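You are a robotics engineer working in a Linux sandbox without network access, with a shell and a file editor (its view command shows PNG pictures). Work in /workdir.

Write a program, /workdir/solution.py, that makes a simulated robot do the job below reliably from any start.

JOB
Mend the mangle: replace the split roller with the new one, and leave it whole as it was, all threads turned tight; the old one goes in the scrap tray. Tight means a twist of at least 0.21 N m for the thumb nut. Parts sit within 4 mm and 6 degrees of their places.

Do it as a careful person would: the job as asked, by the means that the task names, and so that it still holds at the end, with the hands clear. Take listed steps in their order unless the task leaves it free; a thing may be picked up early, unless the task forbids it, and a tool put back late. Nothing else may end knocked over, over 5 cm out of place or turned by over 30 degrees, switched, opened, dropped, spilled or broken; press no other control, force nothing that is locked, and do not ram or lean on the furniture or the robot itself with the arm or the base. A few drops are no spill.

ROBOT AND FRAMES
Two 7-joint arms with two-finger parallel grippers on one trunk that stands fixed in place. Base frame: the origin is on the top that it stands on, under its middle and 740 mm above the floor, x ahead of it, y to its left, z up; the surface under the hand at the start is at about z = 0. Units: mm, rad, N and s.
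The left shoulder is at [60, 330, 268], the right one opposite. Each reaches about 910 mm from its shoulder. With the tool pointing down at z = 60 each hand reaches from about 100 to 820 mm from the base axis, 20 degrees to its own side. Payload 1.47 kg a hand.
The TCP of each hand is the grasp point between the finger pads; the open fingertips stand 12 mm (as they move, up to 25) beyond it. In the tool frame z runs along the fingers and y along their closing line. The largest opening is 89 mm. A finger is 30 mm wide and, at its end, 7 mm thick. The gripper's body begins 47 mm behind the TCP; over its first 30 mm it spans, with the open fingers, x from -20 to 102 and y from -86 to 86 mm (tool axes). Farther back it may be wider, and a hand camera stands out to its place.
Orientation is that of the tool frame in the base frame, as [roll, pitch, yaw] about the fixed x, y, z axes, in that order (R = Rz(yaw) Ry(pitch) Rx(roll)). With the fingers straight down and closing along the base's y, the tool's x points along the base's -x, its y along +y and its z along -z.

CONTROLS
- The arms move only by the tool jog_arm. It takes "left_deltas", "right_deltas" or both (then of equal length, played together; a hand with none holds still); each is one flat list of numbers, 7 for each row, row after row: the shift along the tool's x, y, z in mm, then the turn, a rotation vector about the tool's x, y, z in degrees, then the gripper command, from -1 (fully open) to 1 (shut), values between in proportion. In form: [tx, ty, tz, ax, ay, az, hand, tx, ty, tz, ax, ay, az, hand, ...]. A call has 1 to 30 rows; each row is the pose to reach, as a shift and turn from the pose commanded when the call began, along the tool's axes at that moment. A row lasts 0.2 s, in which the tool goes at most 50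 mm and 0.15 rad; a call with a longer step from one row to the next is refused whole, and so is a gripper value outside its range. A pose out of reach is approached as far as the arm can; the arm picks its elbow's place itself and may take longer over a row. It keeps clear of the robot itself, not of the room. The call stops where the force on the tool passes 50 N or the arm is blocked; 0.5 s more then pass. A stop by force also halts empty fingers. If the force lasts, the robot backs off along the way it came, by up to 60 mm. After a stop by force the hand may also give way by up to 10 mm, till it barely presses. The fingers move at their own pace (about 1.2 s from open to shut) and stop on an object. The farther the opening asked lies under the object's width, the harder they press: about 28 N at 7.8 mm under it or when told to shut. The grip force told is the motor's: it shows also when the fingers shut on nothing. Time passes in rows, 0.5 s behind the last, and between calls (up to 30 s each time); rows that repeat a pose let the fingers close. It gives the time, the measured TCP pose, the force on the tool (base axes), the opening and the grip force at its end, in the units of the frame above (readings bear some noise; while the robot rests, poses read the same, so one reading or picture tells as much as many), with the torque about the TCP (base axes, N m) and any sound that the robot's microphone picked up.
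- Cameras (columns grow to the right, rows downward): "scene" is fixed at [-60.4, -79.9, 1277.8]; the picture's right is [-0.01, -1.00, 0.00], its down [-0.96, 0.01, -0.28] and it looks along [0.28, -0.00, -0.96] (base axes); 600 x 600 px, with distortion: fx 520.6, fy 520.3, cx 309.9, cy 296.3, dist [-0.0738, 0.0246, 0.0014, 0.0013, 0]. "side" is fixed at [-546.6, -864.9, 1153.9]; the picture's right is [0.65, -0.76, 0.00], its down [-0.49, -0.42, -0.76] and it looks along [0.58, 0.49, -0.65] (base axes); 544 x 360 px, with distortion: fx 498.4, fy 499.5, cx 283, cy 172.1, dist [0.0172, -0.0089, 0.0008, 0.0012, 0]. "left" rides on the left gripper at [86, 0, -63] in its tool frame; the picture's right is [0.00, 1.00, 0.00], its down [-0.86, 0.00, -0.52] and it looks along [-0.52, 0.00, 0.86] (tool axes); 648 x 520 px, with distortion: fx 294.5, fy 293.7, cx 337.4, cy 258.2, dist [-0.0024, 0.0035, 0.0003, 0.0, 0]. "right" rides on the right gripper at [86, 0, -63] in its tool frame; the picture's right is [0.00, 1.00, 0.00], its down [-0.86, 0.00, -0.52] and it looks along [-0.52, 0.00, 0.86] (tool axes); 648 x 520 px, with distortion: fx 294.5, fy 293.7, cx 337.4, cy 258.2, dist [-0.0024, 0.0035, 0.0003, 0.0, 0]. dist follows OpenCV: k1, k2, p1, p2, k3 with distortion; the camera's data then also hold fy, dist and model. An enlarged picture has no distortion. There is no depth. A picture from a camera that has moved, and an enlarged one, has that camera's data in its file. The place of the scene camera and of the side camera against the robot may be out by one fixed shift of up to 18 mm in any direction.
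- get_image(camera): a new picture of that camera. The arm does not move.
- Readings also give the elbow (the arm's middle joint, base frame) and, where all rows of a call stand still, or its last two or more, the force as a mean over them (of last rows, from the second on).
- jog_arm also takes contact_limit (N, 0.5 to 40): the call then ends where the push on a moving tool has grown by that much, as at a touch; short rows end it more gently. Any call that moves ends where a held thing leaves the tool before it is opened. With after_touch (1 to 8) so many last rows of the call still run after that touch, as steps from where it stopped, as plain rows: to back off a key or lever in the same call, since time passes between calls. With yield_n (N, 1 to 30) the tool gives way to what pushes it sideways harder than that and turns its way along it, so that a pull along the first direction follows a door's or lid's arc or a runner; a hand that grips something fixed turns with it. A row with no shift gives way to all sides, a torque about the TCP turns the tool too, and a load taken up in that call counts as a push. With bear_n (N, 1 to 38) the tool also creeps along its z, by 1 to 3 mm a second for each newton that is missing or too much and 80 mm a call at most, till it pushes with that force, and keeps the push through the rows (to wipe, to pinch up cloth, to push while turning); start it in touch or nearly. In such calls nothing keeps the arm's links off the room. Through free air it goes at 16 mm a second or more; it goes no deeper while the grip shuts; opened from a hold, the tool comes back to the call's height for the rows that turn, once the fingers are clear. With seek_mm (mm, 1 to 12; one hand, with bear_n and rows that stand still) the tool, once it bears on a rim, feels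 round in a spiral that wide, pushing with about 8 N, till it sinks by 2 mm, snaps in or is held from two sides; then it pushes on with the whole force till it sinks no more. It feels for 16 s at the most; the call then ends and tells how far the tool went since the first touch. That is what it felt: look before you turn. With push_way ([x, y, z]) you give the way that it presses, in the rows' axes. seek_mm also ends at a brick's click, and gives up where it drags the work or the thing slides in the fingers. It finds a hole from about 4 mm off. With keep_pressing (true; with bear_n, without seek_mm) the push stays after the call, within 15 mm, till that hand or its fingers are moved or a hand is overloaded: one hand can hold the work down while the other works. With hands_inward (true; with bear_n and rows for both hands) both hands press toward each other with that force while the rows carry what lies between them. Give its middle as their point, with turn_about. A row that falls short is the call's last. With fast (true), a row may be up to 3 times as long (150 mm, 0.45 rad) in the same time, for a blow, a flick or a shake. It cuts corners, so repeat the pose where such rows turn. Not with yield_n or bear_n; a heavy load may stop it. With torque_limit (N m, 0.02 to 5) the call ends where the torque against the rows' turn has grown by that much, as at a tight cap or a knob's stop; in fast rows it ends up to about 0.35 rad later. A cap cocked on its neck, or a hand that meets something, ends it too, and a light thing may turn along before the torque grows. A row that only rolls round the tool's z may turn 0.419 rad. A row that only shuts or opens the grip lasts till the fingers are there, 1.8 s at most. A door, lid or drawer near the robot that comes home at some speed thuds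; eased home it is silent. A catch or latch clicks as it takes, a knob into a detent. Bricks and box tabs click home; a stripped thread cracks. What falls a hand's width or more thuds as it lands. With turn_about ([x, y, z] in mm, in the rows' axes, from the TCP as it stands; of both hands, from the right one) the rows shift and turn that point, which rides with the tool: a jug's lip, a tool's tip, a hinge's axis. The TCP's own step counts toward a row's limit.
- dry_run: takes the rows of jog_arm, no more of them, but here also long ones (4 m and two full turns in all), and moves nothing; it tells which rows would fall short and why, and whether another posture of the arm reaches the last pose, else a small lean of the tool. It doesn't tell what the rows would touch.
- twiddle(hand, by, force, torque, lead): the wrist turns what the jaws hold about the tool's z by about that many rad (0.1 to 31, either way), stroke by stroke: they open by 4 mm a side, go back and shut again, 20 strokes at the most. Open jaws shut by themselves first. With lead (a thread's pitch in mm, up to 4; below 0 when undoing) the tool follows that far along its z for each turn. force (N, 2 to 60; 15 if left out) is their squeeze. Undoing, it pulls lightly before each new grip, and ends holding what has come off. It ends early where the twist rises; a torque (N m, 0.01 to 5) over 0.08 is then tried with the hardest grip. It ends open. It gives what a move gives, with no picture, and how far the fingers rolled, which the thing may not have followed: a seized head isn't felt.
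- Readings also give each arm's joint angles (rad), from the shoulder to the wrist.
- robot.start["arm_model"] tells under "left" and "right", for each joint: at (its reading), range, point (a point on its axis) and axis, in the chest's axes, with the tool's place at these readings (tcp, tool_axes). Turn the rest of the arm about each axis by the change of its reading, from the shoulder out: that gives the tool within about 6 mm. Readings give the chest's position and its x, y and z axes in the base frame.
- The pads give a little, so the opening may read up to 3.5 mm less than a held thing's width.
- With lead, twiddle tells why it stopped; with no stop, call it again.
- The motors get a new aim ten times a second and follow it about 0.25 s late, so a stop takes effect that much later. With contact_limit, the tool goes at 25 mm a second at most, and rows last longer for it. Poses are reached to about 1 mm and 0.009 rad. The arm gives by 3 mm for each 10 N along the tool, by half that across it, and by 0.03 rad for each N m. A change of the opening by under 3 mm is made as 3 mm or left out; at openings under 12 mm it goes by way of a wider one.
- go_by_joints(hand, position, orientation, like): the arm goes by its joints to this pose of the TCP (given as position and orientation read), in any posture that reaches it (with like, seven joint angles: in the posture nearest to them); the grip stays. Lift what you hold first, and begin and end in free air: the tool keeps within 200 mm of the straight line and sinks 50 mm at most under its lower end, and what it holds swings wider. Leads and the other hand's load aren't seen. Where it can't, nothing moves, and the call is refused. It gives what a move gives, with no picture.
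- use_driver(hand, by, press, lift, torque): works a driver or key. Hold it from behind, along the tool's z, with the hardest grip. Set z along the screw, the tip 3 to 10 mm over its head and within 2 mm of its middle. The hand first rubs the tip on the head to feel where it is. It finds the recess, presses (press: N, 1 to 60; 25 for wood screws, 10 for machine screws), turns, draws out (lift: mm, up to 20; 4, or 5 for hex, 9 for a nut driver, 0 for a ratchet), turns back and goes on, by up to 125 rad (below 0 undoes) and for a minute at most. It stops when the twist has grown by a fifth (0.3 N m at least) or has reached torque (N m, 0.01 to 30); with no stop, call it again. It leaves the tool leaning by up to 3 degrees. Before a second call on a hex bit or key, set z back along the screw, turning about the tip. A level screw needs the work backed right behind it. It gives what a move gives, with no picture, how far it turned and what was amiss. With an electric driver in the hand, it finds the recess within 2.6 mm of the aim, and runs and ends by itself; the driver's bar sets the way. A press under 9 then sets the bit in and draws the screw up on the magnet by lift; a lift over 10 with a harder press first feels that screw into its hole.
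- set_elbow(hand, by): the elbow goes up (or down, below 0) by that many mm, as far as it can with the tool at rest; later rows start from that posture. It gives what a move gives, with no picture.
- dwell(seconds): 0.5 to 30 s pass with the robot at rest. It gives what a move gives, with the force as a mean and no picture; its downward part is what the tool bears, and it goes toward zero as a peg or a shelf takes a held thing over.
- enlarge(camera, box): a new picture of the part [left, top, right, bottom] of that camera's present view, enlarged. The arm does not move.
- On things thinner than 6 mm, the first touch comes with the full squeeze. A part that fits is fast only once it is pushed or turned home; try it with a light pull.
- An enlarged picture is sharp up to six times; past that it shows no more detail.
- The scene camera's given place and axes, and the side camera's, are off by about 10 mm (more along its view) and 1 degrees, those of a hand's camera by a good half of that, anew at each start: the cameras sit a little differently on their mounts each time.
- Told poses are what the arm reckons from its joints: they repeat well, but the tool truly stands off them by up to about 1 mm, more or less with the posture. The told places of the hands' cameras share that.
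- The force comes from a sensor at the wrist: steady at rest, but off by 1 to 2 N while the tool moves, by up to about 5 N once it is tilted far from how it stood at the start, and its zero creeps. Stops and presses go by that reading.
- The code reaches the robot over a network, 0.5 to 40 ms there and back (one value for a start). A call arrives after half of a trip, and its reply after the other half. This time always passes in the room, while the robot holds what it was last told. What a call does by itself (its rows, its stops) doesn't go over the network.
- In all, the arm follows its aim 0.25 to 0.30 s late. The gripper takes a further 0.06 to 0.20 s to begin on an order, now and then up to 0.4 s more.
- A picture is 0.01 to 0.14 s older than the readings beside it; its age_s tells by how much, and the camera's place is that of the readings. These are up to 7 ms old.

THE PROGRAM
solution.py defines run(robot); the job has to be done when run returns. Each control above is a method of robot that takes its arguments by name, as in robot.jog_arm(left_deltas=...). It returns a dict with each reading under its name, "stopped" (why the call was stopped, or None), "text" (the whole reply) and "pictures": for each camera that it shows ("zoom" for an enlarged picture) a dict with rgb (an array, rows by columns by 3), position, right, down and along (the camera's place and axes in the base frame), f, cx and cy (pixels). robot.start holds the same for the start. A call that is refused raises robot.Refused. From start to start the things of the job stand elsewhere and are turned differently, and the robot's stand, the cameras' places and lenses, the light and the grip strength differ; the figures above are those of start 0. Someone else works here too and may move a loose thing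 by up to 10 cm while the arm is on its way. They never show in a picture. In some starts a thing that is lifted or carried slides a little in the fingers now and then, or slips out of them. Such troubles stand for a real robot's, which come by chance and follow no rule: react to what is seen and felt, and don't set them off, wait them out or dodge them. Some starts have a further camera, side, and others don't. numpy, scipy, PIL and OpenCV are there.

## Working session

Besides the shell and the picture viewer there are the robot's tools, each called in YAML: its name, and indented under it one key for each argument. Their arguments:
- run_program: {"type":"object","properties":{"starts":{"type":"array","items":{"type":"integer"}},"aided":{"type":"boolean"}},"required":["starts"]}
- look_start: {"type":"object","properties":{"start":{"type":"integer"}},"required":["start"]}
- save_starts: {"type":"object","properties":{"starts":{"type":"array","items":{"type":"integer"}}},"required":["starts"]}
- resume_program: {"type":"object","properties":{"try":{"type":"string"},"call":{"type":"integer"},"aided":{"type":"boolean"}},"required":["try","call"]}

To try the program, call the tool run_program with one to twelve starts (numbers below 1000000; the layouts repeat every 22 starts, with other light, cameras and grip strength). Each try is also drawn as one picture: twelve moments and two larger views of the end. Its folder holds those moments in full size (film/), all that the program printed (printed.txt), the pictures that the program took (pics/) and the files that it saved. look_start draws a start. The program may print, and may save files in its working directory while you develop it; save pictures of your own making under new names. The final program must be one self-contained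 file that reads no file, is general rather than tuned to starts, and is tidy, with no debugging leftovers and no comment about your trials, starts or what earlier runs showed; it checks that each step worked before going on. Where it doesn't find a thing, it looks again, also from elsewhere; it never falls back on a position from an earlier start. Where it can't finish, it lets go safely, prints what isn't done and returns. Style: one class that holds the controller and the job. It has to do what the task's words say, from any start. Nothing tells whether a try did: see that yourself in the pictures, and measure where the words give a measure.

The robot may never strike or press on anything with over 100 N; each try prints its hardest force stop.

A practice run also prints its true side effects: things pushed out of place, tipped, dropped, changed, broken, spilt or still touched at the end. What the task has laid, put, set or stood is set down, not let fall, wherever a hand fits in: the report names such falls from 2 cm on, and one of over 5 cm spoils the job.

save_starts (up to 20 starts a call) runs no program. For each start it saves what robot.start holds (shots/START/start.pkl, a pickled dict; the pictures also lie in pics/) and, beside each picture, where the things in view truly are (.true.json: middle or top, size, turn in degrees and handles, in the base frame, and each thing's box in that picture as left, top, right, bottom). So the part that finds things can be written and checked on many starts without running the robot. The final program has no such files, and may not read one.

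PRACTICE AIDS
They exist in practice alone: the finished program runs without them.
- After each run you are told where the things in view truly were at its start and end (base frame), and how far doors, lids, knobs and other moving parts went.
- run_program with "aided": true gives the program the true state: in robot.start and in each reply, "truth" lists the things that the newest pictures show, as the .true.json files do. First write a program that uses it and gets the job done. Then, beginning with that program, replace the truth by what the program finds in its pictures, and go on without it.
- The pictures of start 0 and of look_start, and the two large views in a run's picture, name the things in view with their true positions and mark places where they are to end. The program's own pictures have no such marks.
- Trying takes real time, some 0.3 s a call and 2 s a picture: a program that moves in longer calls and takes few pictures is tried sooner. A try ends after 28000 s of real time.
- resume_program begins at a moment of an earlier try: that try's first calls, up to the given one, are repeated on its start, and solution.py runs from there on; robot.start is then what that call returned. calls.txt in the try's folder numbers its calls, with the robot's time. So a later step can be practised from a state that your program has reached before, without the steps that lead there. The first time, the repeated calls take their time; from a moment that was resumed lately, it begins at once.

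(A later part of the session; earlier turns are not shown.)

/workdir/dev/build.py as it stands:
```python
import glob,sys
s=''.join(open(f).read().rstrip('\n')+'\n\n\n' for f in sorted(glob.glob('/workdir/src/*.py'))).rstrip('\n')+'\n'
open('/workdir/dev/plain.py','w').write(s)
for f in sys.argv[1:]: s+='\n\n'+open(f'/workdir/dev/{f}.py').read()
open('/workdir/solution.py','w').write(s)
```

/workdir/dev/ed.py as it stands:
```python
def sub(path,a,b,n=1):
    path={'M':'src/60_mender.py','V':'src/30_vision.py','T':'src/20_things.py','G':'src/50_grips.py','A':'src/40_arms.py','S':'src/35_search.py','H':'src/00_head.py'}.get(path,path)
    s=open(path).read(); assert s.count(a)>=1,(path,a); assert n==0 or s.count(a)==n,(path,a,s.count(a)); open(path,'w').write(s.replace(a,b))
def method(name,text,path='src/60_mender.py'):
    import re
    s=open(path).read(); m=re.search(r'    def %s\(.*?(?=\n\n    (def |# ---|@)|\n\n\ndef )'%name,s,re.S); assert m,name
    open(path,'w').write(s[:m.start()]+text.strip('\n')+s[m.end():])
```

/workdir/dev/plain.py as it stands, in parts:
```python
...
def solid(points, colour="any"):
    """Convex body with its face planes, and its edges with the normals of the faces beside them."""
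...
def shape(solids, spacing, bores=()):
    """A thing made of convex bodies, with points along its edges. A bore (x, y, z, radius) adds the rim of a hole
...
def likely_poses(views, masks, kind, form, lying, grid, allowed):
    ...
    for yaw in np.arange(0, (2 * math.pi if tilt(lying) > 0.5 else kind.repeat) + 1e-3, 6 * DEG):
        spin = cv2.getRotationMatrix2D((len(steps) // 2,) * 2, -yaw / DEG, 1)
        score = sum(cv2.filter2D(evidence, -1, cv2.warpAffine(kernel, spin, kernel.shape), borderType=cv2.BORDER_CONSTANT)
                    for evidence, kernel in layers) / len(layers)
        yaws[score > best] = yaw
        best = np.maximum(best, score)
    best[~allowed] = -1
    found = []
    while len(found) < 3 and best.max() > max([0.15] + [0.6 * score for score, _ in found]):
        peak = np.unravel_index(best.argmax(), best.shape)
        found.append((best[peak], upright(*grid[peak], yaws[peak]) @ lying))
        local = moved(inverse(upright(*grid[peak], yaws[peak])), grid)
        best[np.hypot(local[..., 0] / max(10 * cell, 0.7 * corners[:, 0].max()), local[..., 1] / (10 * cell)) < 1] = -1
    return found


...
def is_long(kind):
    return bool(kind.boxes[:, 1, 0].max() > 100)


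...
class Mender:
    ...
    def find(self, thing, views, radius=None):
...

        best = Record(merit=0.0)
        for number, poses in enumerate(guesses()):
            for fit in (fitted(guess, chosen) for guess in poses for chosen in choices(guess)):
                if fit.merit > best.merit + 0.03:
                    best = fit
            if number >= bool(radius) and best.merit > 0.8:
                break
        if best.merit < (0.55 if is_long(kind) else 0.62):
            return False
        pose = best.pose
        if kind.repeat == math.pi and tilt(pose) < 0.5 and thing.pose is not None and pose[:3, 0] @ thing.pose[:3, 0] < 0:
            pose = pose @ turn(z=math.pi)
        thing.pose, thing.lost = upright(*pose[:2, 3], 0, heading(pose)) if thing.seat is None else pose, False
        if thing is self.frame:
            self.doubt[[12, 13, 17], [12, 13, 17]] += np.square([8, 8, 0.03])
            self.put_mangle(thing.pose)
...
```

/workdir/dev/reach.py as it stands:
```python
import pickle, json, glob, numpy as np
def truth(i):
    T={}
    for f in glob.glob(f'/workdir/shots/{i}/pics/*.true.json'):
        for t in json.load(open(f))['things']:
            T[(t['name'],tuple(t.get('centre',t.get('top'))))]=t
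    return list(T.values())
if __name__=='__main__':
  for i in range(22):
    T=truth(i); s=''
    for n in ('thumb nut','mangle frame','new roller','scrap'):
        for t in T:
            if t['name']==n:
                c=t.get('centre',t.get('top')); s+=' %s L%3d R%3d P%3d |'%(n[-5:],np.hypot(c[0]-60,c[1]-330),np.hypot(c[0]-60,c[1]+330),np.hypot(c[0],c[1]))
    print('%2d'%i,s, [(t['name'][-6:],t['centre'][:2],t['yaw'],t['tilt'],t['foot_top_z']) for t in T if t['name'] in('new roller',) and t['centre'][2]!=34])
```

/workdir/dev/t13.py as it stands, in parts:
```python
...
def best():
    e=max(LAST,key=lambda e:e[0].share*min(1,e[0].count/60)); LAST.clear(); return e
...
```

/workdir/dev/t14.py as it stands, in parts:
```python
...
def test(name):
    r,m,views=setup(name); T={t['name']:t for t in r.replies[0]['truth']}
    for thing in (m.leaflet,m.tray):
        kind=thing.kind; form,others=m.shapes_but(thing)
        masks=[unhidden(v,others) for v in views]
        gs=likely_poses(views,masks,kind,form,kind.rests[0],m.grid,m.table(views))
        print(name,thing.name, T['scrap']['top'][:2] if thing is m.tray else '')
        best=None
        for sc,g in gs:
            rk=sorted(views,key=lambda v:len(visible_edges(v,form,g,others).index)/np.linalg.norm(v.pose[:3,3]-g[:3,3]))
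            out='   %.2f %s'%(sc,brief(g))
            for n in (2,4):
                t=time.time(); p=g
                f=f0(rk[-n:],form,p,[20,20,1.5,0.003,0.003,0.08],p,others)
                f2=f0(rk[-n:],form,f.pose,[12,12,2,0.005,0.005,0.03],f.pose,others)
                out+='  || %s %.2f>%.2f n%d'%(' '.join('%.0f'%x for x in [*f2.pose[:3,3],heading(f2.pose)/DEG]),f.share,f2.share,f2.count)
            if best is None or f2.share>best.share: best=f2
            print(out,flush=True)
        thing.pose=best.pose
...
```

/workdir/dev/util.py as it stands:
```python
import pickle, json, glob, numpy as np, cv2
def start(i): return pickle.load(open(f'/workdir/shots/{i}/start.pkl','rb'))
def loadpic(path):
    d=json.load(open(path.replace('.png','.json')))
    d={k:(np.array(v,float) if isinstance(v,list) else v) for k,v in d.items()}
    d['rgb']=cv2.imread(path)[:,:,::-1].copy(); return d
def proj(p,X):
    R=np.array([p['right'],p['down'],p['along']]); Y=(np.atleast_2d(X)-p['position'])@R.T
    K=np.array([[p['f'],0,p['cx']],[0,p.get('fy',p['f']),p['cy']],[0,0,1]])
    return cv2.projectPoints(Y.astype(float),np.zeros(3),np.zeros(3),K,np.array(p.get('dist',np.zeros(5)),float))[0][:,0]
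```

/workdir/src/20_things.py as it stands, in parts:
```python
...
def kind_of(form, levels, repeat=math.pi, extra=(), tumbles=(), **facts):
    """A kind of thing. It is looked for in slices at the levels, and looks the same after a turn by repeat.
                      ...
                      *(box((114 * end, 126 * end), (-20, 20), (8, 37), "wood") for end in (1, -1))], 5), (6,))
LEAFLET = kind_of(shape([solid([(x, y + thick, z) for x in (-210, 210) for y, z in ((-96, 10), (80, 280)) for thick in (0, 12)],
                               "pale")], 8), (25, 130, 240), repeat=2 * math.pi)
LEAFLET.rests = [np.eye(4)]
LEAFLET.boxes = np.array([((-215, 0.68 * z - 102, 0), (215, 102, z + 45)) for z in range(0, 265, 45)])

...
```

```bash
cd /workdir; python3 - <<'E'
import sys,re; sys.path.insert(0,'dev')
from ed import *
sub('T','''LEAFLET = kind_of(shape([solid([(x, y + thick, z) for x in (-210, 210) for y, z in ((-96, 10), (80, 280)) for thick in (0, 12)],
                               "pale")], 8), (25, 130, 240), repeat=2 * math.pi)
LEAFLET.rests = [np.eye(4)]
LEAFLET.boxes = np.array([((-215, 0.68 * z - 102, 0), (215, 102, z + 45)) for z in range(0, 265, 45)])''',
'''LEAFLET = kind_of(shape([solid([(x, y + thick, z) for x in (-211, 211) for y, z in ((-97, 0), (56, 261)) for thick in (0, 2)],
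                               "pale")], 8), (25, 130, 240), repeat=2 * math.pi)
LEAFLET.boxes = np.array([((-215, 0.59 * z - 102, 0), (215, 102, z + 45)) for z in range(0, 265, 45)])''')
E
python3 dev/build.py; sed -i 's/for thing in (m.leaflet,m.tray):/for thing in (m.leaflet,):/' dev/t14.py; (python3 dev/t14.py 018_start10{0,1,2,3,4,5} 017_start2 > /tmp/a.txt &  python3 dev/t14.py 018_start1{06,07,08,09,10,11} 017_start6 > /tmp/b.txt; wait); cat /tmp/a.txt /tmp/b.txt
```

```text
018_start100 leaflet 
   0.19 (886.0 300.0 0.0 | 0.0 0.0 0.0)  || 907 313 4 -1 0.98>0.99 n275  || 905 313 5 -0 0.89>0.90 n411
018_start101 leaflet 
   0.25 (598.0 -300.0 0.0 | 0.0 0.0 -90.0)  || 614 -302 2 -90 0.81>0.88 n320  || 615 -302 2 -90 0.83>0.85 n569
   0.16 (430.0 -282.0 0.0 | 0.0 0.0 90.0)  || 445 -274 9 90 0.36>0.38 n324  || 421 -303 4 90 0.36>0.38 n665
018_start102 leaflet 
   0.22 (556.0 -444.0 0.0 | 0.0 0.0 -90.0)  || 564 -451 3 -90 0.80>0.87 n264  || 564 -451 1 -90 0.57>0.57 n447
   0.16 (220.0 240.0 0.0 | 0.0 0.0 174.0)  || 213 244 -1 175 0.38>0.40 n204  || 225 247 6 174 0.38>0.36 n360
018_start103 leaflet 
   0.26 (550.0 -462.0 0.0 | 0.0 0.0 -90.0)  || 571 -471 2 -89 0.95>1.00 n277  || 570 -471 3 -89 0.82>0.92 n449
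   0.20 (412.0 -468.0 0.0 | 0.0 0.0 90.0)  || 408 -472 -1 90 0.40>0.40 n362  || 407 -472 1 90 0.38>0.37 n551
018_start104 leaflet 
   0.16 (880.0 300.0 0.0 | 0.0 0.0 0.0)  || 900 318 5 0 0.95>0.96 n185  || 901 318 4 0 0.95>0.94 n345
   0.15 (112.0 108.0 0.0 | 0.0 0.0 84.0)  || 107 98 2 80 0.24>0.25 n188  || 108 96 2 87 0.39>0.40 n369
018_start105 leaflet 
   0.21 (550.0 -348.0 0.0 | 0.0 0.0 -90.0)  || 566 -350 3 -90 0.75>0.80 n265  || 566 -351 3 -90 0.67>0.71 n429
017_start2 leaflet 
   0.23 (436.0 -318.0 0.0 | 0.0 0.0 90.0)  || 435 -305 -0 92 0.34>0.41 n324  || 441 -359 -0 94 0.36>0.35 n494
   0.22 (598.0 -294.0 0.0 | 0.0 0.0 -90.0)  || 615 -302 2 -91 0.69>0.68 n287  || 612 -301 4 -90 0.74>0.75 n430
   0.17 (310.0 342.0 0.0 | 0.0 0.0 -180.0)  || 321 323 2 179 0.28>0.30 n245  || 295 345 2 179 0.24>0.21 n451
018_start106 leaflet 
   0.25 (550.0 -540.0 0.0 | 0.0 0.0 -90.0)  || 567 -550 3 -90 1.00>1.00 n278  || 567 -550 3 -90 0.92>0.91 n417
   0.15 (280.0 420.0 0.0 | 0.0 0.0 -18.0)  || 318 434 -5 -21 0.38>0.41 n219  || 316 437 -1 -22 0.34>0.35 n348
018_start107 leaflet 
   0.24 (556.0 -546.0 0.0 | 0.0 0.0 -90.0)  || 569 -555 2 -90 0.93>1.00 n262  || 569 -556 3 -90 0.90>0.94 n424
   0.17 (388.0 342.0 0.0 | 0.0 0.0 -12.0)  || 396 376 -4 -11 0.44>0.41 n233  || 397 359 -3 -11 0.38>0.39 n358
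018_start108 leaflet 
   0.24 (550.0 -444.0 0.0 | 0.0 0.0 -90.0)  || 564 -452 3 -91 0.79>0.80 n289  || 564 -452 3 -90 0.75>0.80 n438
   0.18 (280.0 426.0 0.0 | 0.0 0.0 -12.0)  || 290 437 -4 -10 0.38>0.43 n255  || 300 435 -1 -10 0.39>0.41 n374
018_start109 leaflet 
   0.24 (556.0 -348.0 0.0 | 0.0 0.0 -90.0)  || 574 -358 2 -90 0.90>0.94 n304  || 575 -357 2 -90 0.90>0.94 n479
018_start110 leaflet 
   0.24 (550.0 -432.0 0.0 | 0.0 0.0 -90.0)  || 567 -451 2 -90 0.81>0.83 n272  || 567 -451 2 -90 0.89>0.89 n435
   0.21 (184.0 -468.0 0.0 | 0.0 0.0 -180.0)  || 222 -469 -3 -180 0.33>0.36 n252  || 204 -469 -2 -180 0.44>0.45 n377
   0.18 (400.0 -468.0 0.0 | 0.0 0.0 -180.0)  || 402 -468 -2 -180 0.35>0.39 n301  || 404 -469 -1 180 0.42>0.43 n435
018_start111 leaflet 
   0.33 (436.0 -354.0 0.0 | 0.0 0.0 90.0)  || 425 -410 0 89 0.32>0.48 n270  || 451 -358 -0 93 0.33>0.33 n429
   0.26 (436.0 -504.0 0.0 | 0.0 0.0 90.0)  || 431 -475 0 90 0.48>0.28 n256  || 458 -548 1 90 0.34>0.34 n338
   0.20 (436.0 -204.0 0.0 | 0.0 0.0 90.0)  || 431 -200 0 90 0.37>0.36 n323  || 434 -226 2 89 0.38>0.37 n480
017_start6 leaflet 
   0.16 (886.0 306.0 0.0 | 0.0 0.0 0.0)  || 900 316 4 0 0.96>0.96 n273  || 903 317 3 -0 0.84>0.83 n403
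   0.15 (832.0 234.0 0.0 | 0.0 0.0 144.0)  || 866 211 0 143 0.31>0.33 n310  || 804 256 -3 144 0.24>0.23 n462
```

```bash
cd /workdir; python3 - <<'E'
import sys,re; sys.path.insert(0,'dev')
from ed import *
sub('S','''    while len(found) < 3 and best.max() > max([0.15] + [0.6 * score for score, _ in found]):''','''    most, least, share = (6, 0.1, 0.4) if kind is LEAFLET else (3, 0.15, 0.6)
    while len(found) < most and best.max() > max([least] + [share * score for score, _ in found]):''')
E
python3 dev/build.py; (python3 dev/t12.py 018_start10{0,1,2,3,4,5} 017_start2 > /tmp/a.txt &  python3 dev/t12.py 018_start1{06,07,08,09,10,11} 017_start6 > /tmp/b.txt; wait); cat /tmp/a.txt /tmp/b.txt; grep -n "LEAFLET\|TRAY" dev/mock.py | head -20
```

```text
100 leaflet [907. 313.] 0.99/0.31 tray [1.3 0.8] 0.89/0.49 new [ 6.9 -1.9 -4. ] 0.71/0.32 rest [848.  47.] 0.72/0.00 5s
101 leaflet [ 614. -302.] 0.88/0.56 tray [0.1 3.8] 0.94/0.23 new [-1.5 -0.1 -1.8] 0.83/0.33 rest [ 347. -249.] 0.81/0.00 5s close [0.2 1.6] 0.72/0.52
102 leaflet [ 564. -451.] 0.87/0.41 tray [-2.8  0.8] 0.90/0.34 new [-1.6  0.2  0.2] 0.70/0.29 rest [ 302. -397.] 0.72/0.00 5s
103 leaflet [ 571. -471.] 1.00/0.41 tray [-0.6  0.4] 0.90/0.00 new [-0.6 -0.2 -1.6] 0.86/0.36 rest [ 299. -399.] 0.74/0.00 5s close [0.1 0.4] 0.75/0.48
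104 leaflet [900. 318.] 0.96/0.52 tray [-0.5 -0.6] 0.99/0.65 new [ 3.8  2.3 -3.1] 0.73/0.26 rest [854.  51.] 0.70/0.39 4s close [-0.7  0.1] 0.72/0.49
105 leaflet [ 566. -350.] 0.80/0.48 tray [-0.6  3.1] 0.80/0.28 new [-0.2 -0.3 -0.9] 0.79/0.30 rest False 0.48/0.00 5s
rt2 leaflet [ 615. -302.] 0.69/0.48 tray [ 1.5 -0.6] 0.83/0.00 new [-2.3  0.3 -2.9] 0.77/0.38 rest [ 344. -251.] 0.69/0.00 4s close [-1.8 -0.3] 0.87/0.47
106 leaflet [ 567. -550.] 1.00/0.42 tray [-1.1  1.4] 0.87/0.50 new [ 0.1 -0.4 -0.9] 0.76/0.38 rest [ 368. -500.] 0.77/0.74 6s close [0.1 0.5] 0.68/0.53
107 leaflet [ 569. -555.] 1.00/0.55 tray [-2.9  1.7] 0.84/0.00 new [-0.8 -0.7  0.4] 0.88/0.21 rest [ 300. -500.] 0.74/0.00 5s close [1.4 0.7] 0.71/0.52
108 leaflet [ 564. -452.] 0.81/0.43 tray [2.2 1.3] 0.91/0.00 new [-1.5 -0.5 -0.9] 0.74/0.27 rest [ 296. -400.] 0.70/0.00 4s close [-0.3 -0.3] 0.65/0.00
109 leaflet [ 574. -358.] 0.94/0.38 tray [-0.8  1.7] 0.95/0.62 new [-0.  -1.1 -1.4] 0.86/0.43 rest [ 299. -301.] 0.72/0.00 5s close [0.5 0.4] 0.76/0.55
110 leaflet [ 567. -451.] 0.83/0.54 tray [-0.8 -0.9] 0.92/0.49 new [ 0.4 -0.4 -1.5] 0.80/0.49 rest [ 298. -399.] 0.71/0.00 5s
111 leaflet [ 619. -283.] 0.71/0.48 tray [-1.5  3.5] 0.91/0.33 new [ 0.6 -1.6 -3.3] 0.76/0.29 rest [ 349. -250.] 0.61/0.57 5s
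rt6 leaflet [900. 316.] 0.96/0.44 tray [-1.9  0.3] 0.74/0.00 new [ 2.2  0.9 -5.1] 0.73/0.35 rest [847.  51.] 0.74/0.71 5s close [-0.5 -1.1] 0.74/0.51
42:        s.things=[th('frame',P.FRAME,s.M,'pale'),th('tray',P.TRAY,P.upright(*tr['top'][:2],0,(tr['yaw']+90)*DEG),'tray'),th('rest',P.REST,s.RT,'wood'),
43:                  th('leaflet',P.LEAFLET,s.RT@P.upright(265,-50,0,-math.pi/2),'pale')]
```

```bash
cd /workdir; python3 - <<'E'
import sys,re; sys.path.insert(0,'dev')
from ed import *
sub('M','(0.55 if is_long(kind) else 0.62)','(0.55 if is_long(kind) and kind is not LEAFLET else 0.62)')
E
python3 dev/build.py; cat dev/sweep.sh; time dev/sweep.sh A "$(seq -s ' ' 0 21)"
```

```text
#!/bin/bash
# usage: sweep.sh name "starts" [mock args]
n=$1; st=($2); shift; shift
cp /workdir/dev/plain.py /tmp/plain_$n.py
export PLAIN=/tmp/plain_$n.py OMP_NUM_THREADS=1 PYTHONWARNINGS=ignore
a=(); b=()
for i in "${!st[@]}"; do if (( i % 2 )); then b+=(${st[$i]}); else a+=(${st[$i]}); fi; done
python3 /workdir/dev/mock.py ${a[@]} "$@" > /tmp/sw_${n}_a.txt 2>&1 &
python3 /workdir/dev/mock.py ${b[@]} "$@" > /tmp/sw_${n}_b.txt 2>&1
wait
cat /tmp/sw_${n}_a.txt /tmp/sw_${n}_b.txt
== start 0: bad [] notes 0 sim 585 cpu 16 calls 347 pics 54 real 29
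== start 2: bad [] notes 0 sim 571 cpu 16 calls 342 pics 53 real 29
== start 4: bad [] notes 0 sim 573 cpu 16 calls 341 pics 53 real 29
== start 6: bad [] notes 0 sim 625 cpu 17 calls 355 pics 53 real 31
== start 8: bad [] notes 0 sim 599 cpu 15 calls 347 pics 53 real 29
   !! call 191 t 335 right link 6 hits new by 2.2
   !! call 191 t 335 right link 6 hits new by 2.0
== start 10: bad [] notes 2 sim 635 cpu 18 calls 362 pics 53 real 33
   !! call 194 t 333 left link 6 hits new by 1.9
== start 12: bad [] notes 1 sim 609 cpu 18 calls 362 pics 53 real 32
== start 14: bad [] notes 0 sim 605 cpu 18 calls 366 pics 54 real 33
    168 Trying again: the right hand finds no way with the split roller.
    170 Trying again: the right hand finds no way with the split roller.
    186 Trying again: the right hand finds no way with the split roller.
    188 Trying again: the right hand finds no way with the split roller.
    206 Trying again: the right hand finds no way with the split roller.
    208 Trying again: the right hand finds no way with the split roller.
    226 Trying again: the right hand finds no way with the split roller.
    226 Stopped: the split roller couldn't be brought to its place. Not done: scrap the split roller, put in the new roller, put back the second bearing block, put back the first bearing block, put back the leaf spring, put back the top bar, put back the second thumb nut, put back the first thumb nut.
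== start 16: bad ['first thumb nut', 'second thumb nut', 'top bar', 'leaf spring', 'first bearing block', 'second bearing block', 'old', 'new'] notes 0 sim 397 cpu 34 calls 237 pics 33 real 42
== start 18: bad [] notes 0 sim 576 cpu 17 calls 351 pics 53 real 31
== start 20: bad [] notes 0 sim 605 cpu 16 calls 358 pics 53 real 30
== start 1: bad [] notes 0 sim 556 cpu 16 calls 346 pics 53 real 29
== start 3: bad [] notes 0 sim 593 cpu 15 calls 344 pics 53 real 28
   !! call 199 t 347 left link 6 hits new by 1.9
== start 5: bad [] notes 1 sim 608 cpu 18 calls 357 pics 53 real 32
== start 7: bad [] notes 0 sim 599 cpu 16 calls 356 pics 53 real 29
== start 9: bad [] notes 0 sim 601 cpu 15 calls 352 pics 53 real 29
== start 11: bad [] notes 0 sim 573 cpu 16 calls 344 pics 53 real 30
== start 13: bad [] notes 0 sim 586 cpu 17 calls 347 pics 53 real 31
== start 15: bad [] notes 0 sim 609 cpu 17 calls 358 pics 53 real 31
   !! call 72 t 169 left fell short
== start 17: bad [] notes 1 sim 590 cpu 16 calls 342 pics 53 real 30
== start 19: bad [] notes 0 sim 599 cpu 16 calls 348 pics 53 real 31
== start 21: bad [] notes 0 sim 587 cpu 16 calls 338 pics 53 real 30
real	5m50.934s
user	10m58.262s
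sys	0m16.374s
```

```bash
cd /workdir; export OMP_NUM_THREADS=1 PYTHONWARNINGS=ignore; (python3 dev/mock.py 16 -v 2 > /tmp/a.txt 2>&1 &  python3 dev/mock.py 12 -v 2 > /tmp/b.txt 2>&1; wait); grep -n "" /tmp/a.txt | sed -n '1,400p' | grep -A28 -m1 "take off the second bearing" | cut -c1-200; echo; grep -B14 -A6 "hits new" /tmp/b.txt | cut -c1-200
```

```text
110:  [159 t 293 cpu 8] Done: take off the second bearing block.
111:      161 t 297.3 +3.9 right 17 rows -> [ 482.2 -114.5  220.5] yaw 15 w 56  ['approach', '<genexpr>', 'go']
112:      164 t 298.3 +0.9 right 2 rows -> [ 481.1 -114.6  188.8] yaw 15 w 56  ['bring', 'take', 'move']
113:      165 t 300.8 +2.5 right 10 rows -> [ 481.7 -115.1  139.7] yaw 15 w 56  ['bring', 'take', 'move']
114:      166 t 301.7 +0.9 right 1 rows -> [ 481.5 -114.9  140.5] yaw 15 w 44  ['bring', 'take', 'grip']
115:      167 t 305.6 +3.9 right 17 rows -> [ 481.7 -114.5  225.3] yaw 15 w 44  ['draw_out', 'rise', 'move']
116:      168 t 306.7 +1.1 right 3 rows -> [ 481.4 -114.7  288.1] yaw 15 w 44  ['draw_out', 'rise', 'move']
117:  [168 t 307 cpu 8] Trying again: the right hand finds no way with the split roller.
118:      cpu 3.2 before call 169
119:      170 t 311.0 +1.1 right 3 rows -> [ 482.1 -114.4  363.2] yaw 15 w 44  ['bring', 'back_off']
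120:  [170 t 311 cpu 11] Trying again: the right hand finds no way with the split roller.
121:      172 t 316.2 +2.5 right 10 rows -> [447.4  35.9  93.6] yaw 15 w 44  ['carry', '<genexpr>', 'go']
122:      174 t 317.4 +1.1 right 3 rows -> [448.3  35.2  44.9] yaw 15 w 44  ['bring', 'set_down', 'move']
123:      175 t 320.2 +2.8 right 12 rows -> [448.1  36.3  33.4] yaw 15 w 44 contact ['bring', 'set_down', 'lower']
124:      176 t 321.1 +0.9 right 1 rows -> [448.3  35.5  32.3] yaw 15 w 56  ['set_down', 'let_go', 'grip']
125:      177 t 322.2 +1.1 right 3 rows -> [448.5  35.8 112.3] yaw 15 w 56  ['set_down', 'let_go', 'move']
126:      179 t 323.5 +1.1 right 3 rows -> [505.9  51.8 113.5] yaw 15 w 56  ['approach', '<genexpr>', 'go']
127:      182 t 324.8 +1.1 right 3 rows -> [448.5  36.6  81.6] yaw 15 w 56  ['bring', 'take', 'move']
128:      183 t 327.3 +2.5 right 10 rows -> [447.8  36.1  33.9] yaw 15 w 56  ['bring', 'take', 'move']
129:      185 t 328.3 +0.9 right 1 rows -> [447.9  36.1  33.9] yaw 15 w 44  ['bring', 'take', 'grip']
130:      186 t 329.6 +1.3 right 4 rows -> [448.2  35.7  93.5] yaw 15 w 44  ['take', 'rise', 'move']
131:  [186 t 330 cpu 14] Trying again: the right hand finds no way with the split roller.
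132:      cpu 3.6 before call 187
133:      188 t 334.3 +1.1 right 3 rows -> [448.3  36.4 168.6] yaw 15 w 44  ['bring', 'back_off']
134:  [188 t 334 cpu 18] Trying again: the right hand finds no way with the split roller.
135:      cpu 3.5 before call 189
136:      190 t 338.9 +1.1 right 3 rows -> [448.3  36.7 243.9] yaw 15 w 44  ['bring', 'back_off']
137:      192 t 340.8 +1.7 right 6 rows -> [448.4  35.4  93.9] yaw 15 w 44  ['carry', '<genexpr>', 'go']
138:      194 t 342.0 +1.1 right 3 rows -> [447.7  36.3  45.6] yaw 15 w 44  ['bring', 'set_down', 'move']

      174 t 301.8 +2.5 left 10 rows -> [429.2 -61.4 140.2] yaw -174 w 56  ['bring', 'take', 'move']
      175 t 302.7 +0.9 left 1 rows -> [428.7 -61.5 140.4] yaw -174 w 44  ['bring', 'take', 'grip']
      176 t 306.6 +3.9 left 17 rows -> [428.5 -61.2 225.2] yaw -174 w 44  ['draw_out', 'rise', 'move']
      177 t 307.7 +1.1 left 3 rows -> [428.4 -61.9 287.6] yaw -174 w 44  ['draw_out', 'rise', 'move']
      179 t 311.9 +3.7 left 16 rows -> [259.2  19.  167.9] yaw -85 w 44  ['carry', '<genexpr>', 'go']
      181 t 314.2 +1.9 left 7 rows -> [180.4  50.5  73.1] yaw -85 w 44  ['bring', 'set_down', 'move']
      182 t 318.2 +4.0 left 19 rows -> [179.9  50.4  37.9] yaw -85 w 44 contact ['bring', 'set_down', 'lower']
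      183 t 319.1 +0.9 left 1 rows -> [180.2  50.4  37.1] yaw -85 w 56  ['set_down', 'let_go', 'grip']
      184 t 320.2 +1.1 left 3 rows -> [180.2  49.7 117.4] yaw -85 w 56  ['set_down', 'let_go', 'move']
  [185 t 320 cpu 10] Done: scrap the split roller.
      187 t 323.5 +1.7 left 6 rows -> [180.6  50.6 369.2] yaw -85 w 56  ['<genexpr>', 'go', 'change_posture']
      188 t 327.0 left by joints [ 0.38 -0.23 -0.08  2.09  0.35  0.8  -1.53]
      190 t 329.6 +2.5 left 10 rows -> [801.7  25.1 140.7] yaw -100 w 56  ['approach', '<genexpr>', 'go']
      193 t 330.8 +1.1 left 3 rows -> [823.7  77.7  89.7] yaw -100 w 56  ['bring', 'take', 'move']
   !! call 194 t 332 left link 6 hits new by 1.9
      194 t 333.3 +2.5 left 10 rows -> [842.7  74.4  47.2] yaw -100 w 56  ['bring', 'take', 'move']
      196 t 334.3 +0.9 left 1 rows -> [843.2  74.2  47.1] yaw -100 w 44  ['bring', 'take', 'grip']
      197 t 335.4 +1.1 left 3 rows -> [844.2  74.2 106.2] yaw -100 w 44  ['take', 'rise', 'move']
      199 t 339.7 +4.1 left 18 rows -> [411.4  11.8 291.6] yaw -174 w 44  ['carry', '<genexpr>', 'go']
      201 t 340.8 +0.9 left 2 rows -> [453.3 -58.9 290.7] yaw -174 w 44  ['refit', 'feel_in', 'move']
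      202 t 342.3 +1.5 left 5 rows -> [453.3 -59.3 225.6] yaw -174 w 44  ['refit', 'feel_in', 'move']
```

```bash
cd /workdir; cat dev/mock.py
```

```text
"""Offline stand-in for the robot: kinematics, crude contacts, crude pictures."""
import sys, time, math, importlib.util, itertools, traceback, os
sys.path.insert(0,'/workdir/dev')
import numpy as np, cv2
cv2.setNumThreads(1)
from scipy.spatial.transform import Rotation
from types import SimpleNamespace as R
spec=importlib.util.spec_from_file_location('plain',os.environ.get('PLAIN','/workdir/dev/plain.py')); P=importlib.util.module_from_spec(spec); spec.loader.exec_module(P)
from reach import truth
from util import start
DEG=math.pi/180
np.set_printoptions(precision=2,suppress=True,linewidth=200)
COL=dict(table=(150,178,135),floor=(150,85,40),blue=(50,70,115),wood=(228,185,120),pale=(222,216,208),brass=(205,175,60),steel=(110,110,112),old=(160,115,50),black=(35,35,33),white=(240,232,228),tray=(195,190,188),red=(190,50,40))
def faces_of(body):
    if not hasattr(body,'faces'):
        body.faces=[]
        for pl in body.planes:
            on=body.corners[np.abs(body.corners@pl[:3]+pl[3])<1e-2]
            if len(on)<3: continue
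            c=on.mean(0); u=on[0]-c; u/=np.linalg.norm(u); v=np.cross(pl[:3],u)
            body.faces.append((on[np.argsort(np.arctan2((on-c)@v,(on-c)@u))],pl))
    return body.faces
class Refused(Exception): pass
class Mock:
    Refused=Refused
    def __init__(s,i,seed=0,trouble=0.0,verbose=False):
        s.rng=np.random.default_rng(seed*100+i); s.st=start(i); s.t=0; s.verbose=verbose; s.trouble=trouble
        s.calls=0; s.pics=0; s.notes=[]; s.cpu=0; s.cpu0=None; s.keep=None; s.force=os.environ.get("FORCE","").split(); s.shove=int(os.environ.get("SHOVE",0))
        chest=P.shift(*s.st['chest position']); chest[:3,:3]=Rotation.from_matrix(np.array(s.st['chest axes']).T).as_matrix()
        s.arms={h:P.arm_of(s.st['arm_model'][h],chest) for h in P.HANDS}
        s.q={h:np.array(s.st[h+'_joint angles'],float) for h in P.HANDS}
        s.cmd={h:s.fk(h) for h in P.HANDS}; s.meas=dict(s.cmd)
        s.off={h:P.shift(*s.rng.normal(size=3)*0.4) for h in P.HANDS}
        s.w={h:88.8 for h in P.HANDS}; s.F={h:np.zeros(3) for h in P.HANDS}; s.Tz={h:0.0 for h in P.HANDS}
        s.mount={h:P.pose_of(np.r_[s.rng.normal(size=3)*3.3,s.rng.normal(size=3)*0.006]) for h in P.HANDS}
        s.cam=P.shift(86,0,-63); s.cam[:3,:3]=Rotation.from_matrix(np.array([[0,1,0],[-0.8555,0,-0.518],[-0.518,0,0.8555]]).T).as_matrix()
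        T={t['name']:t for t in truth(i)}; B=i%22 in(6,10,12,16)
        m=T['mangle frame']; s.M=P.upright(*m['centre'][:2],0,m['yaw']*DEG)
        n=T['new roller']; rest={1:(350,-250),5:(300,-400),6:(850,50),7:(300,-500),10:(850,50),18:(300,-500)}.get(i%22,n['centre'][:2])
        s.RT=P.upright(*rest,0,math.pi/2*B); tr=T['scrap']
        def th(name,kind,pose,colour,seat=None): return R(name=name,kind=kind,form=kind.form,pose=pose,colour=colour,seat=seat,hand=None,held=None,turns=0.0,threaded=False,twist=0.0)
        s.things=[th('frame',P.FRAME,s.M,'pale'),th('tray',P.TRAY,P.upright(*tr['top'][:2],0,(tr['yaw']+90)*DEG),'tray'),th('rest',P.REST,s.RT,'wood'),
                  th('leaflet',P.LEAFLET,s.RT@P.upright(265,-50,0,-math.pi/2),'pale')]
        for name,kind,seat in P.STACK:
            s.things.append(th(name,kind,s.M@seat,{id(P.NUT):'brass',id(P.BAR):'wood',id(P.SPRING):'steel',id(P.BLOCK):'brass'}[id(kind)],seat))
            if kind is P.NUT: s.things[-1].threaded=True; s.things[-1].twist=0.25
        s.things+=[th('old',P.ROLLER,s.M@P.ROLLER_SEAT,'old',P.ROLLER_SEAT),th('new',P.ROLLER,P.upright(*n['centre'],n['yaw']*DEG),'pale',P.ROLLER_SEAT)]
        s.table=P.box((-420,350),(-310,940),(-20,0)); s.floor=P.box((-3000,3000),(-3000,3000),(-760,-740))
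        s.start=s.reply(pictures=P.HANDS); s.start['arm_model']=s.st['arm_model']; s.cpu0=time.process_time()
    def note(s,text):
        if not s.notes or s.notes[-1][1][:30]!=text[:30]:
            s.notes.append((s.calls,text)); print('   !! call',s.calls,'t %.0f'%s.t,text)
    def fk(s,h,q=None): return P.link_poses(s.arms[h],s.q[h] if q is None else q)[6]@s.arms[h].tool
    def true(s,h): return s.off[h]@s.meas[h]
    def held(s,h): return next((t for t in s.things if t.hand==h),None)
    def enter(s):
        d=time.process_time()-s.cpu0; s.cpu+=d; s.t+=min(d,30); s.calls+=1
        if s.verbose and d>3: print('      cpu %.1f before call'%d,s.calls)
    def reply(s,stopped=None,text='',pictures=()):
        r=dict(stopped=stopped,t=s.t,text=text,pictures={h:s.render(h) for h in pictures})
        r['chest position']=s.st['chest position']; r['chest axes']=s.st['chest axes']
        for h in P.HANDS:
            r[h+'_position']=s.meas[h][:3,3].round(1).tolist(); r[h+'_orientation']=list(Rotation.from_matrix(s.meas[h][:3,:3]).as_euler('xyz').round(3))
            t=s.held(h); f=s.F[h]-(P.UP*t.kind.weight if t and not t.threaded else 0)
            r[h+'_force']=(f+s.rng.normal(size=3)*0.25).round(1).tolist(); r[h+'_ft_torque']=[0,0,round(s.Tz[h]+s.rng.normal()*0.005,2)]
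            r[h+'_width']=round(s.w[h],1); r[h+'_finger_force']=28.0 if t else 0.0; r[h+'_joint angles']=list(s.q[h].round(3))
        s.cpu0=time.process_time()
        return r
    # pictures
    def render(s,h):
        s.pics+=1
        W,H,f,cx,cy=648,520,294.5,337.4,258.2; C=s.true(h)@s.cam@s.mount[h]; back=P.inverse(C)
        img=np.zeros((H,W,3),np.float32); inv=np.zeros((H,W),np.float32); X=(np.arange(W,dtype=np.float32)-cx)/f; Y=(np.arange(H,dtype=np.float32)-cy)/f
        light=np.array([0.3,0.2,0.93])
        def draw(body,pose,colour):
            T=back@pose
            for pts,pl in faces_of(body):
                n=T[:3,:3]@pl[:3]; d=pl[3]-n@T[:3,3]
                if d<=0: continue
                q=P.moved(T,pts)
                if q[:,2].min()<8:
                    if q[:,2].max()<8: continue
                    out=[]
                    for a,b in zip(q,np.roll(q,-1,0)):
                        if a[2]>=8: out.append(a)
                        if (a[2]>=8)!=(b[2]>=8): out.append(a+(b-a)*(8-a[2])/(b[2]-a[2]))
                    q=np.array(out)
                px=q[:,:2]/q[:,2:]*f+(cx,cy)
                x0,y0=np.maximum(np.floor(px.min(0)).astype(int)-1,0); x1,y1=np.minimum(np.ceil(px.max(0)).astype(int)+2,(W,H))
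                if x1<=x0 or y1<=y0: continue
                xs=np.arange(x0,x1,dtype=np.float32)[None]; ys=np.arange(y0,y1,dtype=np.float32)[:,None]
                e=np.roll(px,-1,0)-px; L=np.linalg.norm(e,axis=1); sg=np.sign((px[:,0]*e[:,1]-px[:,1]*e[:,0]).sum())
                m=np.ones((y1-y0,x1-x0),bool)
                for p,v,l in zip(px,e,L):
                    if l>1e-6: m&=(np.float32(sg*v[0]/l)*(ys-np.float32(p[1]))-np.float32(sg*v[1]/l)*(xs-np.float32(p[0])))>=-0.01
                z=-(n[0]*X[None,x0:x1]+n[1]*Y[y0:y1,None]+n[2])/d
                m&=z>inv[y0:y1,x0:x1]
                inv[y0:y1,x0:x1][m]=z[m]; img[y0:y1,x0:x1][m]=np.array(COL[colour])*(0.72+0.28*(pose[:3,:3]@pl[:3])@light)
        draw(s.floor,np.eye(4),'floor'); draw(s.table,s.RT,'table')
        for t in s.things:
            for b in t.form.solids:
                c=t.colour
                if t.name=='frame': c=b.colour or ('steel' if b.radius<20 else 'pale')
                elif t.kind is P.ROLLER and b.colour is None: c='steel'
                draw(b,t.pose,c)
        for b in P.finger_shape(s.w[h]).solids[:6]: draw(b,s.true(h),'black')
        for g in P.HANDS:
            balls=P.arm_balls(s.arms[g],s.q[g],P.hand_balls(s.w[g]) if g!=h else np.zeros((0,4)))
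            for c,r,l in zip(P.moved(back,balls.centres),balls.radii,balls.links):
                if c[2]>r+20 and (g!=h or l<4):
                    u,v=c[:2]/c[2]*f+(cx,cy); rr=r*f/c[2]; x0,y0,x1,y1=max(0,int(u-rr)),max(0,int(v-rr)),min(W,int(u+rr)+1),min(H,int(v+rr)+1)
                    if x1>x0 and y1>y0:
                        m=(np.hypot(np.arange(x0,x1)[None]-u,np.arange(y0,y1)[:,None]-v)<rr)&(1/(c[2]-r/2)>inv[y0:y1,x0:x1])
                        inv[y0:y1,x0:x1][m]=1/(c[2]-r/2); img[y0:y1,x0:x1][m]=COL['white']
        img=cv2.GaussianBlur(img,(0,0),0.8)+s.rng.standard_normal((H,W,3),np.float32)*2
        told=s.meas[h]@s.cam; rgb=np.clip(img,0,255).astype(np.uint8)
        if s.keep: cv2.imwrite(f'{s.keep}/{s.calls:03d}_{h}.png',rgb[:,:,::-1])
        return dict(rgb=rgb,position=told[:3,3],right=told[:3,0],down=told[:3,1],along=told[:3,2],f=f,cx=cx,cy=cy)
    def get_image(s,camera):
        s.enter(); s.t+=0.05; return {k:v for k,v in s.reply(pictures=[camera]).items() if k in('pictures','text','stopped')}
    def dwell(s,seconds):
        s.enter(); s.t+=seconds; return s.reply()
    # physics
    def support(s,t,pose):
        """height at which the part's origin is stopped"""
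        L=P.inverse(s.M)@pose
        if abs(L[0,3])<150 and abs(L[1,3])<80 and t.seat is not None:
            seats=[x.seat for x in s.things if x.kind is t.kind]
            ends=[[e,0,0] for e in (-120,120)] if P.is_long(t.kind) else [[0,0,0]] if t.kind is P.NUT else [[e,0,0] for e in (-12,12)]
            miss=min(np.abs(P.moved(L,ends)[::d,:2]-P.moved(seat,ends)[:,:2]).max() for seat in seats for d in ((1,-1) if P.is_long(t.kind) else (1,)))
            if t.inside or miss<{id(P.BAR):1.4,id(P.NUT):0.6}.get(id(t.kind),t.kind.play*1.2):
                if L[2,3]<t.kind.entry-0.3: t.inside=True
                if L[2,3]>t.kind.entry+0.3: t.inside=False
                return t.seat[2,3]+6*(t.kind is P.NUT)
            if miss<25: return t.kind.entry
        L=P.inverse(s.things[1].pose)@pose
        stand=-(t.form.corners@pose[2,:3]).min()
        if abs(L[0,3])<155 and abs(L[1,3])<55: return stand+4
        return stand
    def fingers(s,h,g):
        want=(1-g)*44.5; t=s.held(h); T=s.true(h); w0=s.w[h]
        if t and want>t.kind.width+0.5:
            t.hand=None; s.F[h]=np.zeros(3); s.Tz[h]=0
            if not t.threaded: s.land(t)
            t=None
        if t: return 0
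        s.w[h]=want
        for t in s.things[4:]:
            L=P.inverse(T)@t.pose; c=P.moved(L,(0,0,t.kind.pinch-3*(P.tilt(t.pose)>0.5 and t.kind is P.BLOCK)))
            if P.is_long(t.kind) and abs(L[0,0])>0.3: c=c-L[:3,0]*c[0]/L[0,0]*(abs(c[0])<90)
            if t.hand is None and want<t.kind.width<=w0+1 and abs(c[1])<8 and abs(c[0])<14 and -5<c[2]<26:
                if t.name.endswith('spring') and s.things[6].hand is None and P.gap(s.things[6].pose,s.M@s.things[6].seat)[0]<5: continue
                yaw=0 if t.kind is P.NUT else -math.asin(L[1,0])*np.sign(L[0,0]) if P.is_long(t.kind) else 0
                yaw=-yaw
                if abs(yaw)>0.3: continue
                inside=P.gap(t.pose,s.M@t.seat)[0]<12 or t.threaded
                t.inside=inside
                if abs(c[1])>3 or abs(yaw)>0.05: s.note(f'sloppy grip of {t.name}: {c} {yaw:.3f}')
                if not t.threaded: L=P.shift(c[0],0,c[2])@P.turn(z=-yaw*(t.kind is not P.ROLLER))@P.shift(*-c)@L
                t.hand,t.held=h,L; s.w[h]=t.kind.width; break
        return abs(s.w[h]-w0)/75+0.25 if abs(s.w[h]-w0)>1 else 0
    def land(s,t):
        z=s.support(t,t.pose)
        if t.name=='new' and P.gap(t.pose,s.RT)[0]<60: z=34
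        if t.pose[2,3]-z>3: s.note(f'{t.name} fell {t.pose[2,3]-z:.0f}')
        fell=t.pose[2,3]-z>10
        if len(t.kind.rests)>1 and z<60:
            rest=max(t.kind.rests,key=lambda r:r[2,:3]@t.pose[2,:3])
            if rest[2,:3]@t.pose[2,:3]<0.985: s.note(f'{t.name} let go tilted')
            if fell and t.kind is P.SPRING: t.pose=P.upright(*t.pose[:2,3],0,P.heading(t.pose)+s.rng.normal()*0.2+math.pi*s.rng.integers(2))@t.kind.rests[1]
            elif fell: rest=t.kind.rests[s.rng.integers(len(t.kind.rests))]; t.pose=P.upright(*t.pose[:2,3],0,s.rng.uniform(0,6.28))@rest
            else: t.pose=P.upright(*t.pose[:2,3],0,P.heading(t.pose@P.inverse(rest)))@rest
        else: t.pose=P.upright(*t.pose[:2,3],z,P.heading(t.pose))
        if t.inside and t.kind is P.NUT: t.threaded,t.turns,t.twist=True,6.0,0.0
    def step(s,h,goal,rolled):
        arm=s.arms[h]; q=s.q[h][None]
        for _ in range(4): q,ok=P.step_towards(arm,q,goal[None])
        lim=np.array(s.st['arm_model'][h]['range']).T; q=np.clip(q[0],lim[0]+0.02,lim[1]-0.02); q[3]=max(q[3],0.45)
        s.q[h]=q; pose=s.fk(h); short=P.gap(pose,goal)[0]>3 or P.gap(pose,goal)[1]>0.05
        pose=pose@P.pose_of(np.r_[s.rng.normal(size=3)*0.3,s.rng.normal(size=3)*(0.003,0.003,0.002)]); s.F[h]=np.zeros(3); t=s.held(h)
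        if t:
            want=s.off[h]@pose@t.held
            if t.kind is P.NUT and not t.threaded and t.inside and want[2,3]<224.5 and rolled>0: t.threaded,t.turns,t.twist=True,6.0,0.0
            if t.threaded:
                t.turns-=rolled/2/math.pi
                t.twist=max(0,-t.turns*2*math.pi*0.6); s.Tz[h]=t.twist
                seat=min((s.M@x.seat for x in s.things if x.kind is P.NUT),key=lambda x:P.gap(x,t.pose)[0])
                t.pose=P.raised(seat,min(6,max(t.turns,0))); d=t.pose[:3,3]-want[:3,3]
                if t.turns>6 and d[2]<-0.3: t.threaded=False; t.pose=want
                else: s.F[h]=d*(6.7,6.7,3.3); pose=P.shift(*d)@pose
            else:
                pen=s.support(t,want)-want[2,3]
                if pen>0: s.F[h]=np.array([0,0,3.3*pen]); pose=P.raised(pose,pen); want=P.raised(want,pen)
                t.pose=want
        s.meas[h]=pose
        return short
    def check(s,h):
        t=s.held(h); b=P.arm_balls(s.arms[h],s.q[h],P.hand_balls(s.w[h])); mv=b.links>0
        if (b.centres[:,2]-b.radii)[mv].min()<-1: s.note(f'{h} hits table')
        for x in s.things:
            if x.hand is None:
                room=P.room_to_boxes(b.centres,b.radii,x.kind.boxes,x.pose)
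                if room[mv].min()<(-3.4 if x.kind is P.NUT or x.kind is P.BLOCK else -1.5): s.note(f'{h} link {b.links[mv][room[mv].argmin()]} hits {x.name} by {-room[mv].min():.1f}')
                if t and not t.inside and not t.threaded:
                    pts=P.moved(P.inverse(x.pose)@t.pose,t.form.points[::5])
                    d=max(P.depth_in(body,pts).max() for body in x.form.solids)
                    if d>3.2+3*(x.name=='rest'): s.note(f'{t.name} hits {x.name} by {d:.1f}')
        o=P.HANDS[1-P.HANDS.index(h)]; ob=P.arm_balls(s.arms[o],s.q[o],P.hand_balls(s.w[o]))
        if P.room_to_balls(b.centres[mv],b.radii[mv],ob.centres,ob.radii)<0: s.note('arms meet')
    def rows(s,left_deltas,right_deltas,limit=True):
        h='left' if left_deltas is not None else 'right'; rows=np.array(left_deltas or right_deltas,float).reshape(-1,7)
        if not 1<=len(rows)<=30 or np.abs(rows[:,6]).max()>1 or not np.isfinite(rows).all(): raise Refused(f'bad rows {len(rows)} {rows[:,6]}')
        poses=[P.pose_of(np.r_[r[:3],r[3:6]*DEG]) for r in rows]
        for a,b in zip([np.eye(4)]+poses,poses):
            six=P.six_of(P.inverse(a)@b); roll=np.linalg.norm(six[3:5])<1e-3
            if limit and (np.linalg.norm(six[:3])>50 or np.linalg.norm(six[3:])>(0.419 if roll else 0.15)): raise Refused(f'long step {six}')
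        return h,rows,poses
    def jog_arm(s,left_deltas=None,right_deltas=None,contact_limit=None,torque_limit=None,bear_n=None,seek_mm=None):
        s.enter()
        if seek_mm:
            h='left' if left_deltas else 'right'; t=s.held(h); seat=min((s.M@x.seat for x in s.things if x.kind is P.NUT),key=lambda x:P.gap(x,t.pose)[0])
            s.cmd[h]=P.shift(*seat[:3,3]+(0,0,5)-t.pose[:3,3])@s.meas[h]; t.inside=True; s.step(h,s.cmd[h],0); s.cmd[h]=s.meas[h]; s.t+=5; return s.reply('sank')
        pass; h,rows,poses=s.rows(left_deltas,right_deltas); base=s.cmd[h]; f0=s.F[h].copy(); t0=s.Tz[h]; stopped=None; text=''; prev=np.eye(4); t_in=s.t
        for r,rel in zip(rows,poses):
            lastz=s.meas[h][2,3]; six=P.six_of(P.inverse(prev)@rel); d=np.linalg.norm(six[:3]); wait=s.fingers(h,r[6])
            s.t+=max(0.2,d/25*(contact_limit is not None),wait*(d<1e-6 and np.linalg.norm(six[3:])<1e-6))
            n=max(1,math.ceil(d/0.5) if contact_limit else 1,math.ceil(abs(six[5])/0.03) if torque_limit else 1)
            for k in range(1,n+1):
                goal=base@prev@P.pose_of(six*k/n)
                if s.step(h,goal,six[5]/n): text='out of reach'; s.note(f'{h} fell short')
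                s.cmd[h]=goal if not text else s.fk(h)
                if np.linalg.norm(s.F[h])>50: stopped='force'; s.note('force stop')
                if contact_limit and np.linalg.norm(s.F[h]-f0)>contact_limit and np.linalg.norm(s.F[h])>np.linalg.norm(f0): stopped='contact'
                if torque_limit and s.Tz[h]-t0>torque_limit: stopped='torque'
                if stopped: break
            prev=rel; s.check(h); t=s.held(h)
            forced=t and any(f in t.name for f in s.force) and t.pose[2,3]<120 and d>25 and all(P.room_to_boxes(P.moved(t.pose,t.form.points)*(1,1,0)+(0,0,3),np.zeros(len(t.form.points)),o.kind.boxes,o.pose).min()>12 for o in s.things if o is not t) and s.rng.random()<0.6
            if forced: s.force.remove(next(f for f in s.force if f in t.name))
            if t and not t.inside and not t.threaded and d>20 and (forced or s.rng.random()<s.trouble):
                if forced or s.rng.random()<0.5: s.note(f'(trouble) {t.name} slips out'); t.hand=None; s.w[h]=0; s.land(t)
                else: s.note(f'(trouble) {t.name} slides'); t.held=P.shift(*s.rng.uniform(-4,4,3)*(1,0,0.5))@P.turn(y=s.rng.uniform(-.06,.06))@t.held
            if not t and d>20 and s.meas[h][2,3]>300 and s.rng.random()<s.trouble/5:
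                loose=[x for x in s.things[4:] if x.hand is None and x.pose[2,3]<25]
                if loose: x=loose[s.rng.integers(len(loose))]; x.pose=P.shift(*s.rng.uniform(-40,40,2))@x.pose@P.turn(z=s.rng.uniform(-.4,.4)); s.note(f'(trouble) {x.name} moved')
            if not t and s.shove:
                for x in s.things[4:]:
                    if x.hand is None and x.pose[2,3]<25 and P.gap(x.pose,s.meas[h])[0]<110 and s.meas[h][2,3]<lastz-5 and s.shove and s.rng.random()<0.5:
                        for _ in range(50):
                            a=s.rng.uniform(0,6.28); new=P.shift(*s.rng.uniform(30,100)*np.array([math.cos(a),math.sin(a)]))@x.pose@P.turn(z=s.rng.uniform(-.4,.4))
                            if x.kind is P.BLOCK: new=P.upright(*new[:2,3],0,P.heading(new))@x.kind.rests[s.rng.choice([0,1,2,1,2,3,4,5])]
                            pts=P.moved(new,x.form.points[::3])
                            if all(P.room_to_boxes(pts,np.zeros(len(pts)),o.kind.boxes,o.pose).min()>8 for o in s.things if o is not x) and P.depth_in(s.table,P.moved(P.inverse(s.RT),pts*(1,1,0)-(0,0,10))).min()>0:
                                x.pose=new; s.shove-=1; s.note(f'(trouble) {x.name} shoved, tilt {P.tilt(new)/DEG:.0f} x up {new[2,0]:.1f}'); break
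            if stopped: break
        s.t+=0.5+0.5*bool(stopped)
        if s.verbose>1: print(f'      {s.calls} t {s.t:.1f} +{s.t-t_in:.1f} {h} {len(rows)} rows ->',s.meas[h][:3,3].round(1),'yaw %.0f'%(P.heading(s.meas[h])/DEG),'w',round(s.w[h]),stopped or '',[f.name for f in traceback.extract_stack()[:-1] if f.name not in('jog','drive','<module>','run','mend','one')][-3:])
        return s.reply(stopped,text)
    def dry_run(s,left_deltas=None,right_deltas=None):
        s.enter(); h,rows,poses=s.rows(left_deltas,right_deltas,False); poses=[s.cmd[h]@p for p in poses]
        path=[p for a,b in zip([s.cmd[h]]+poses,poses) for p in P.straight(a,b)]; s.calls-=0
        return s.reply(text='every row is in reach' if P.follow(s.arms[h],s.q[h],[path])[1].all() else 'row would fall short')
    def go_by_joints(s,hand,position,orientation,like=None):
        s.enter(); goal=P.shift(*position); goal[:3,:3]=Rotation.from_euler('xyz',orientation).as_matrix(); q=np.array(like)[None]
        for _ in range(10): q,ok=P.step_towards(s.arms[hand],q,goal[None])
        if not ok[0]: raise Refused('no posture')
        for qq in np.linspace(s.q[hand],q[0],20): s.q[hand]=qq; s.step(hand,s.fk(hand),0); s.check(hand)
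        s.cmd[hand]=goal; s.t+=3.5
        if s.verbose>1: print(f'      {s.calls} t {s.t:.1f} {hand} by joints',q[0])
        return s.reply()
    def verdict(s):
        bad=[]
        for t in s.things[4:]:
            if t.name=='old':
                if np.abs(P.moved(P.inverse(s.things[1].pose),t.pose[:3,3])-(0,0,26)).max()>15: bad.append('old')
            elif min(P.gap(s.M@x.seat,t.pose)[0] for x in s.things if x.kind is t.kind)>4 or t.hand: bad.append(t.name)
            elif t.kind is P.NUT and t.twist<0.23: bad.append('loose')
        return bad
def one(i,seed=0,trouble=0.0,verbose=0,keep=None):
    m=Mock(i,seed,trouble,verbose); m.keep=keep; t=time.time()
    if verbose<1: P.print=lambda x:None if x.startswith('Done') else print('   ',m.calls,x)
    else: P.print=lambda x:print(f'  [{m.calls} t {m.t:.0f} cpu {m.cpu:.0f}]',x)
    try: P.run(m)
    except Exception: traceback.print_exc()
    print(f'== start {i}: bad {m.verdict()} notes {len(m.notes)} sim {m.t:.0f} cpu {m.cpu:.0f} calls {m.calls} pics {m.pics} real {time.time()-t:.0f}',flush=True)
    return m
if __name__=='__main__':
    import argparse; a=argparse.ArgumentParser(); a.add_argument('starts',type=int,nargs='*'); a.add_argument('-v',type=int,default=0); a.add_argument('-s',type=int,default=0); a.add_argument('-t',type=float,default=0); a.add_argument('-k'); a=a.parse_args()
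    if a.k: os.system(f'rm -rf {a.k}; mkdir -p {a.k}')
    for i in a.starts: one(i,a.s,a.t,a.v,a.k)
```

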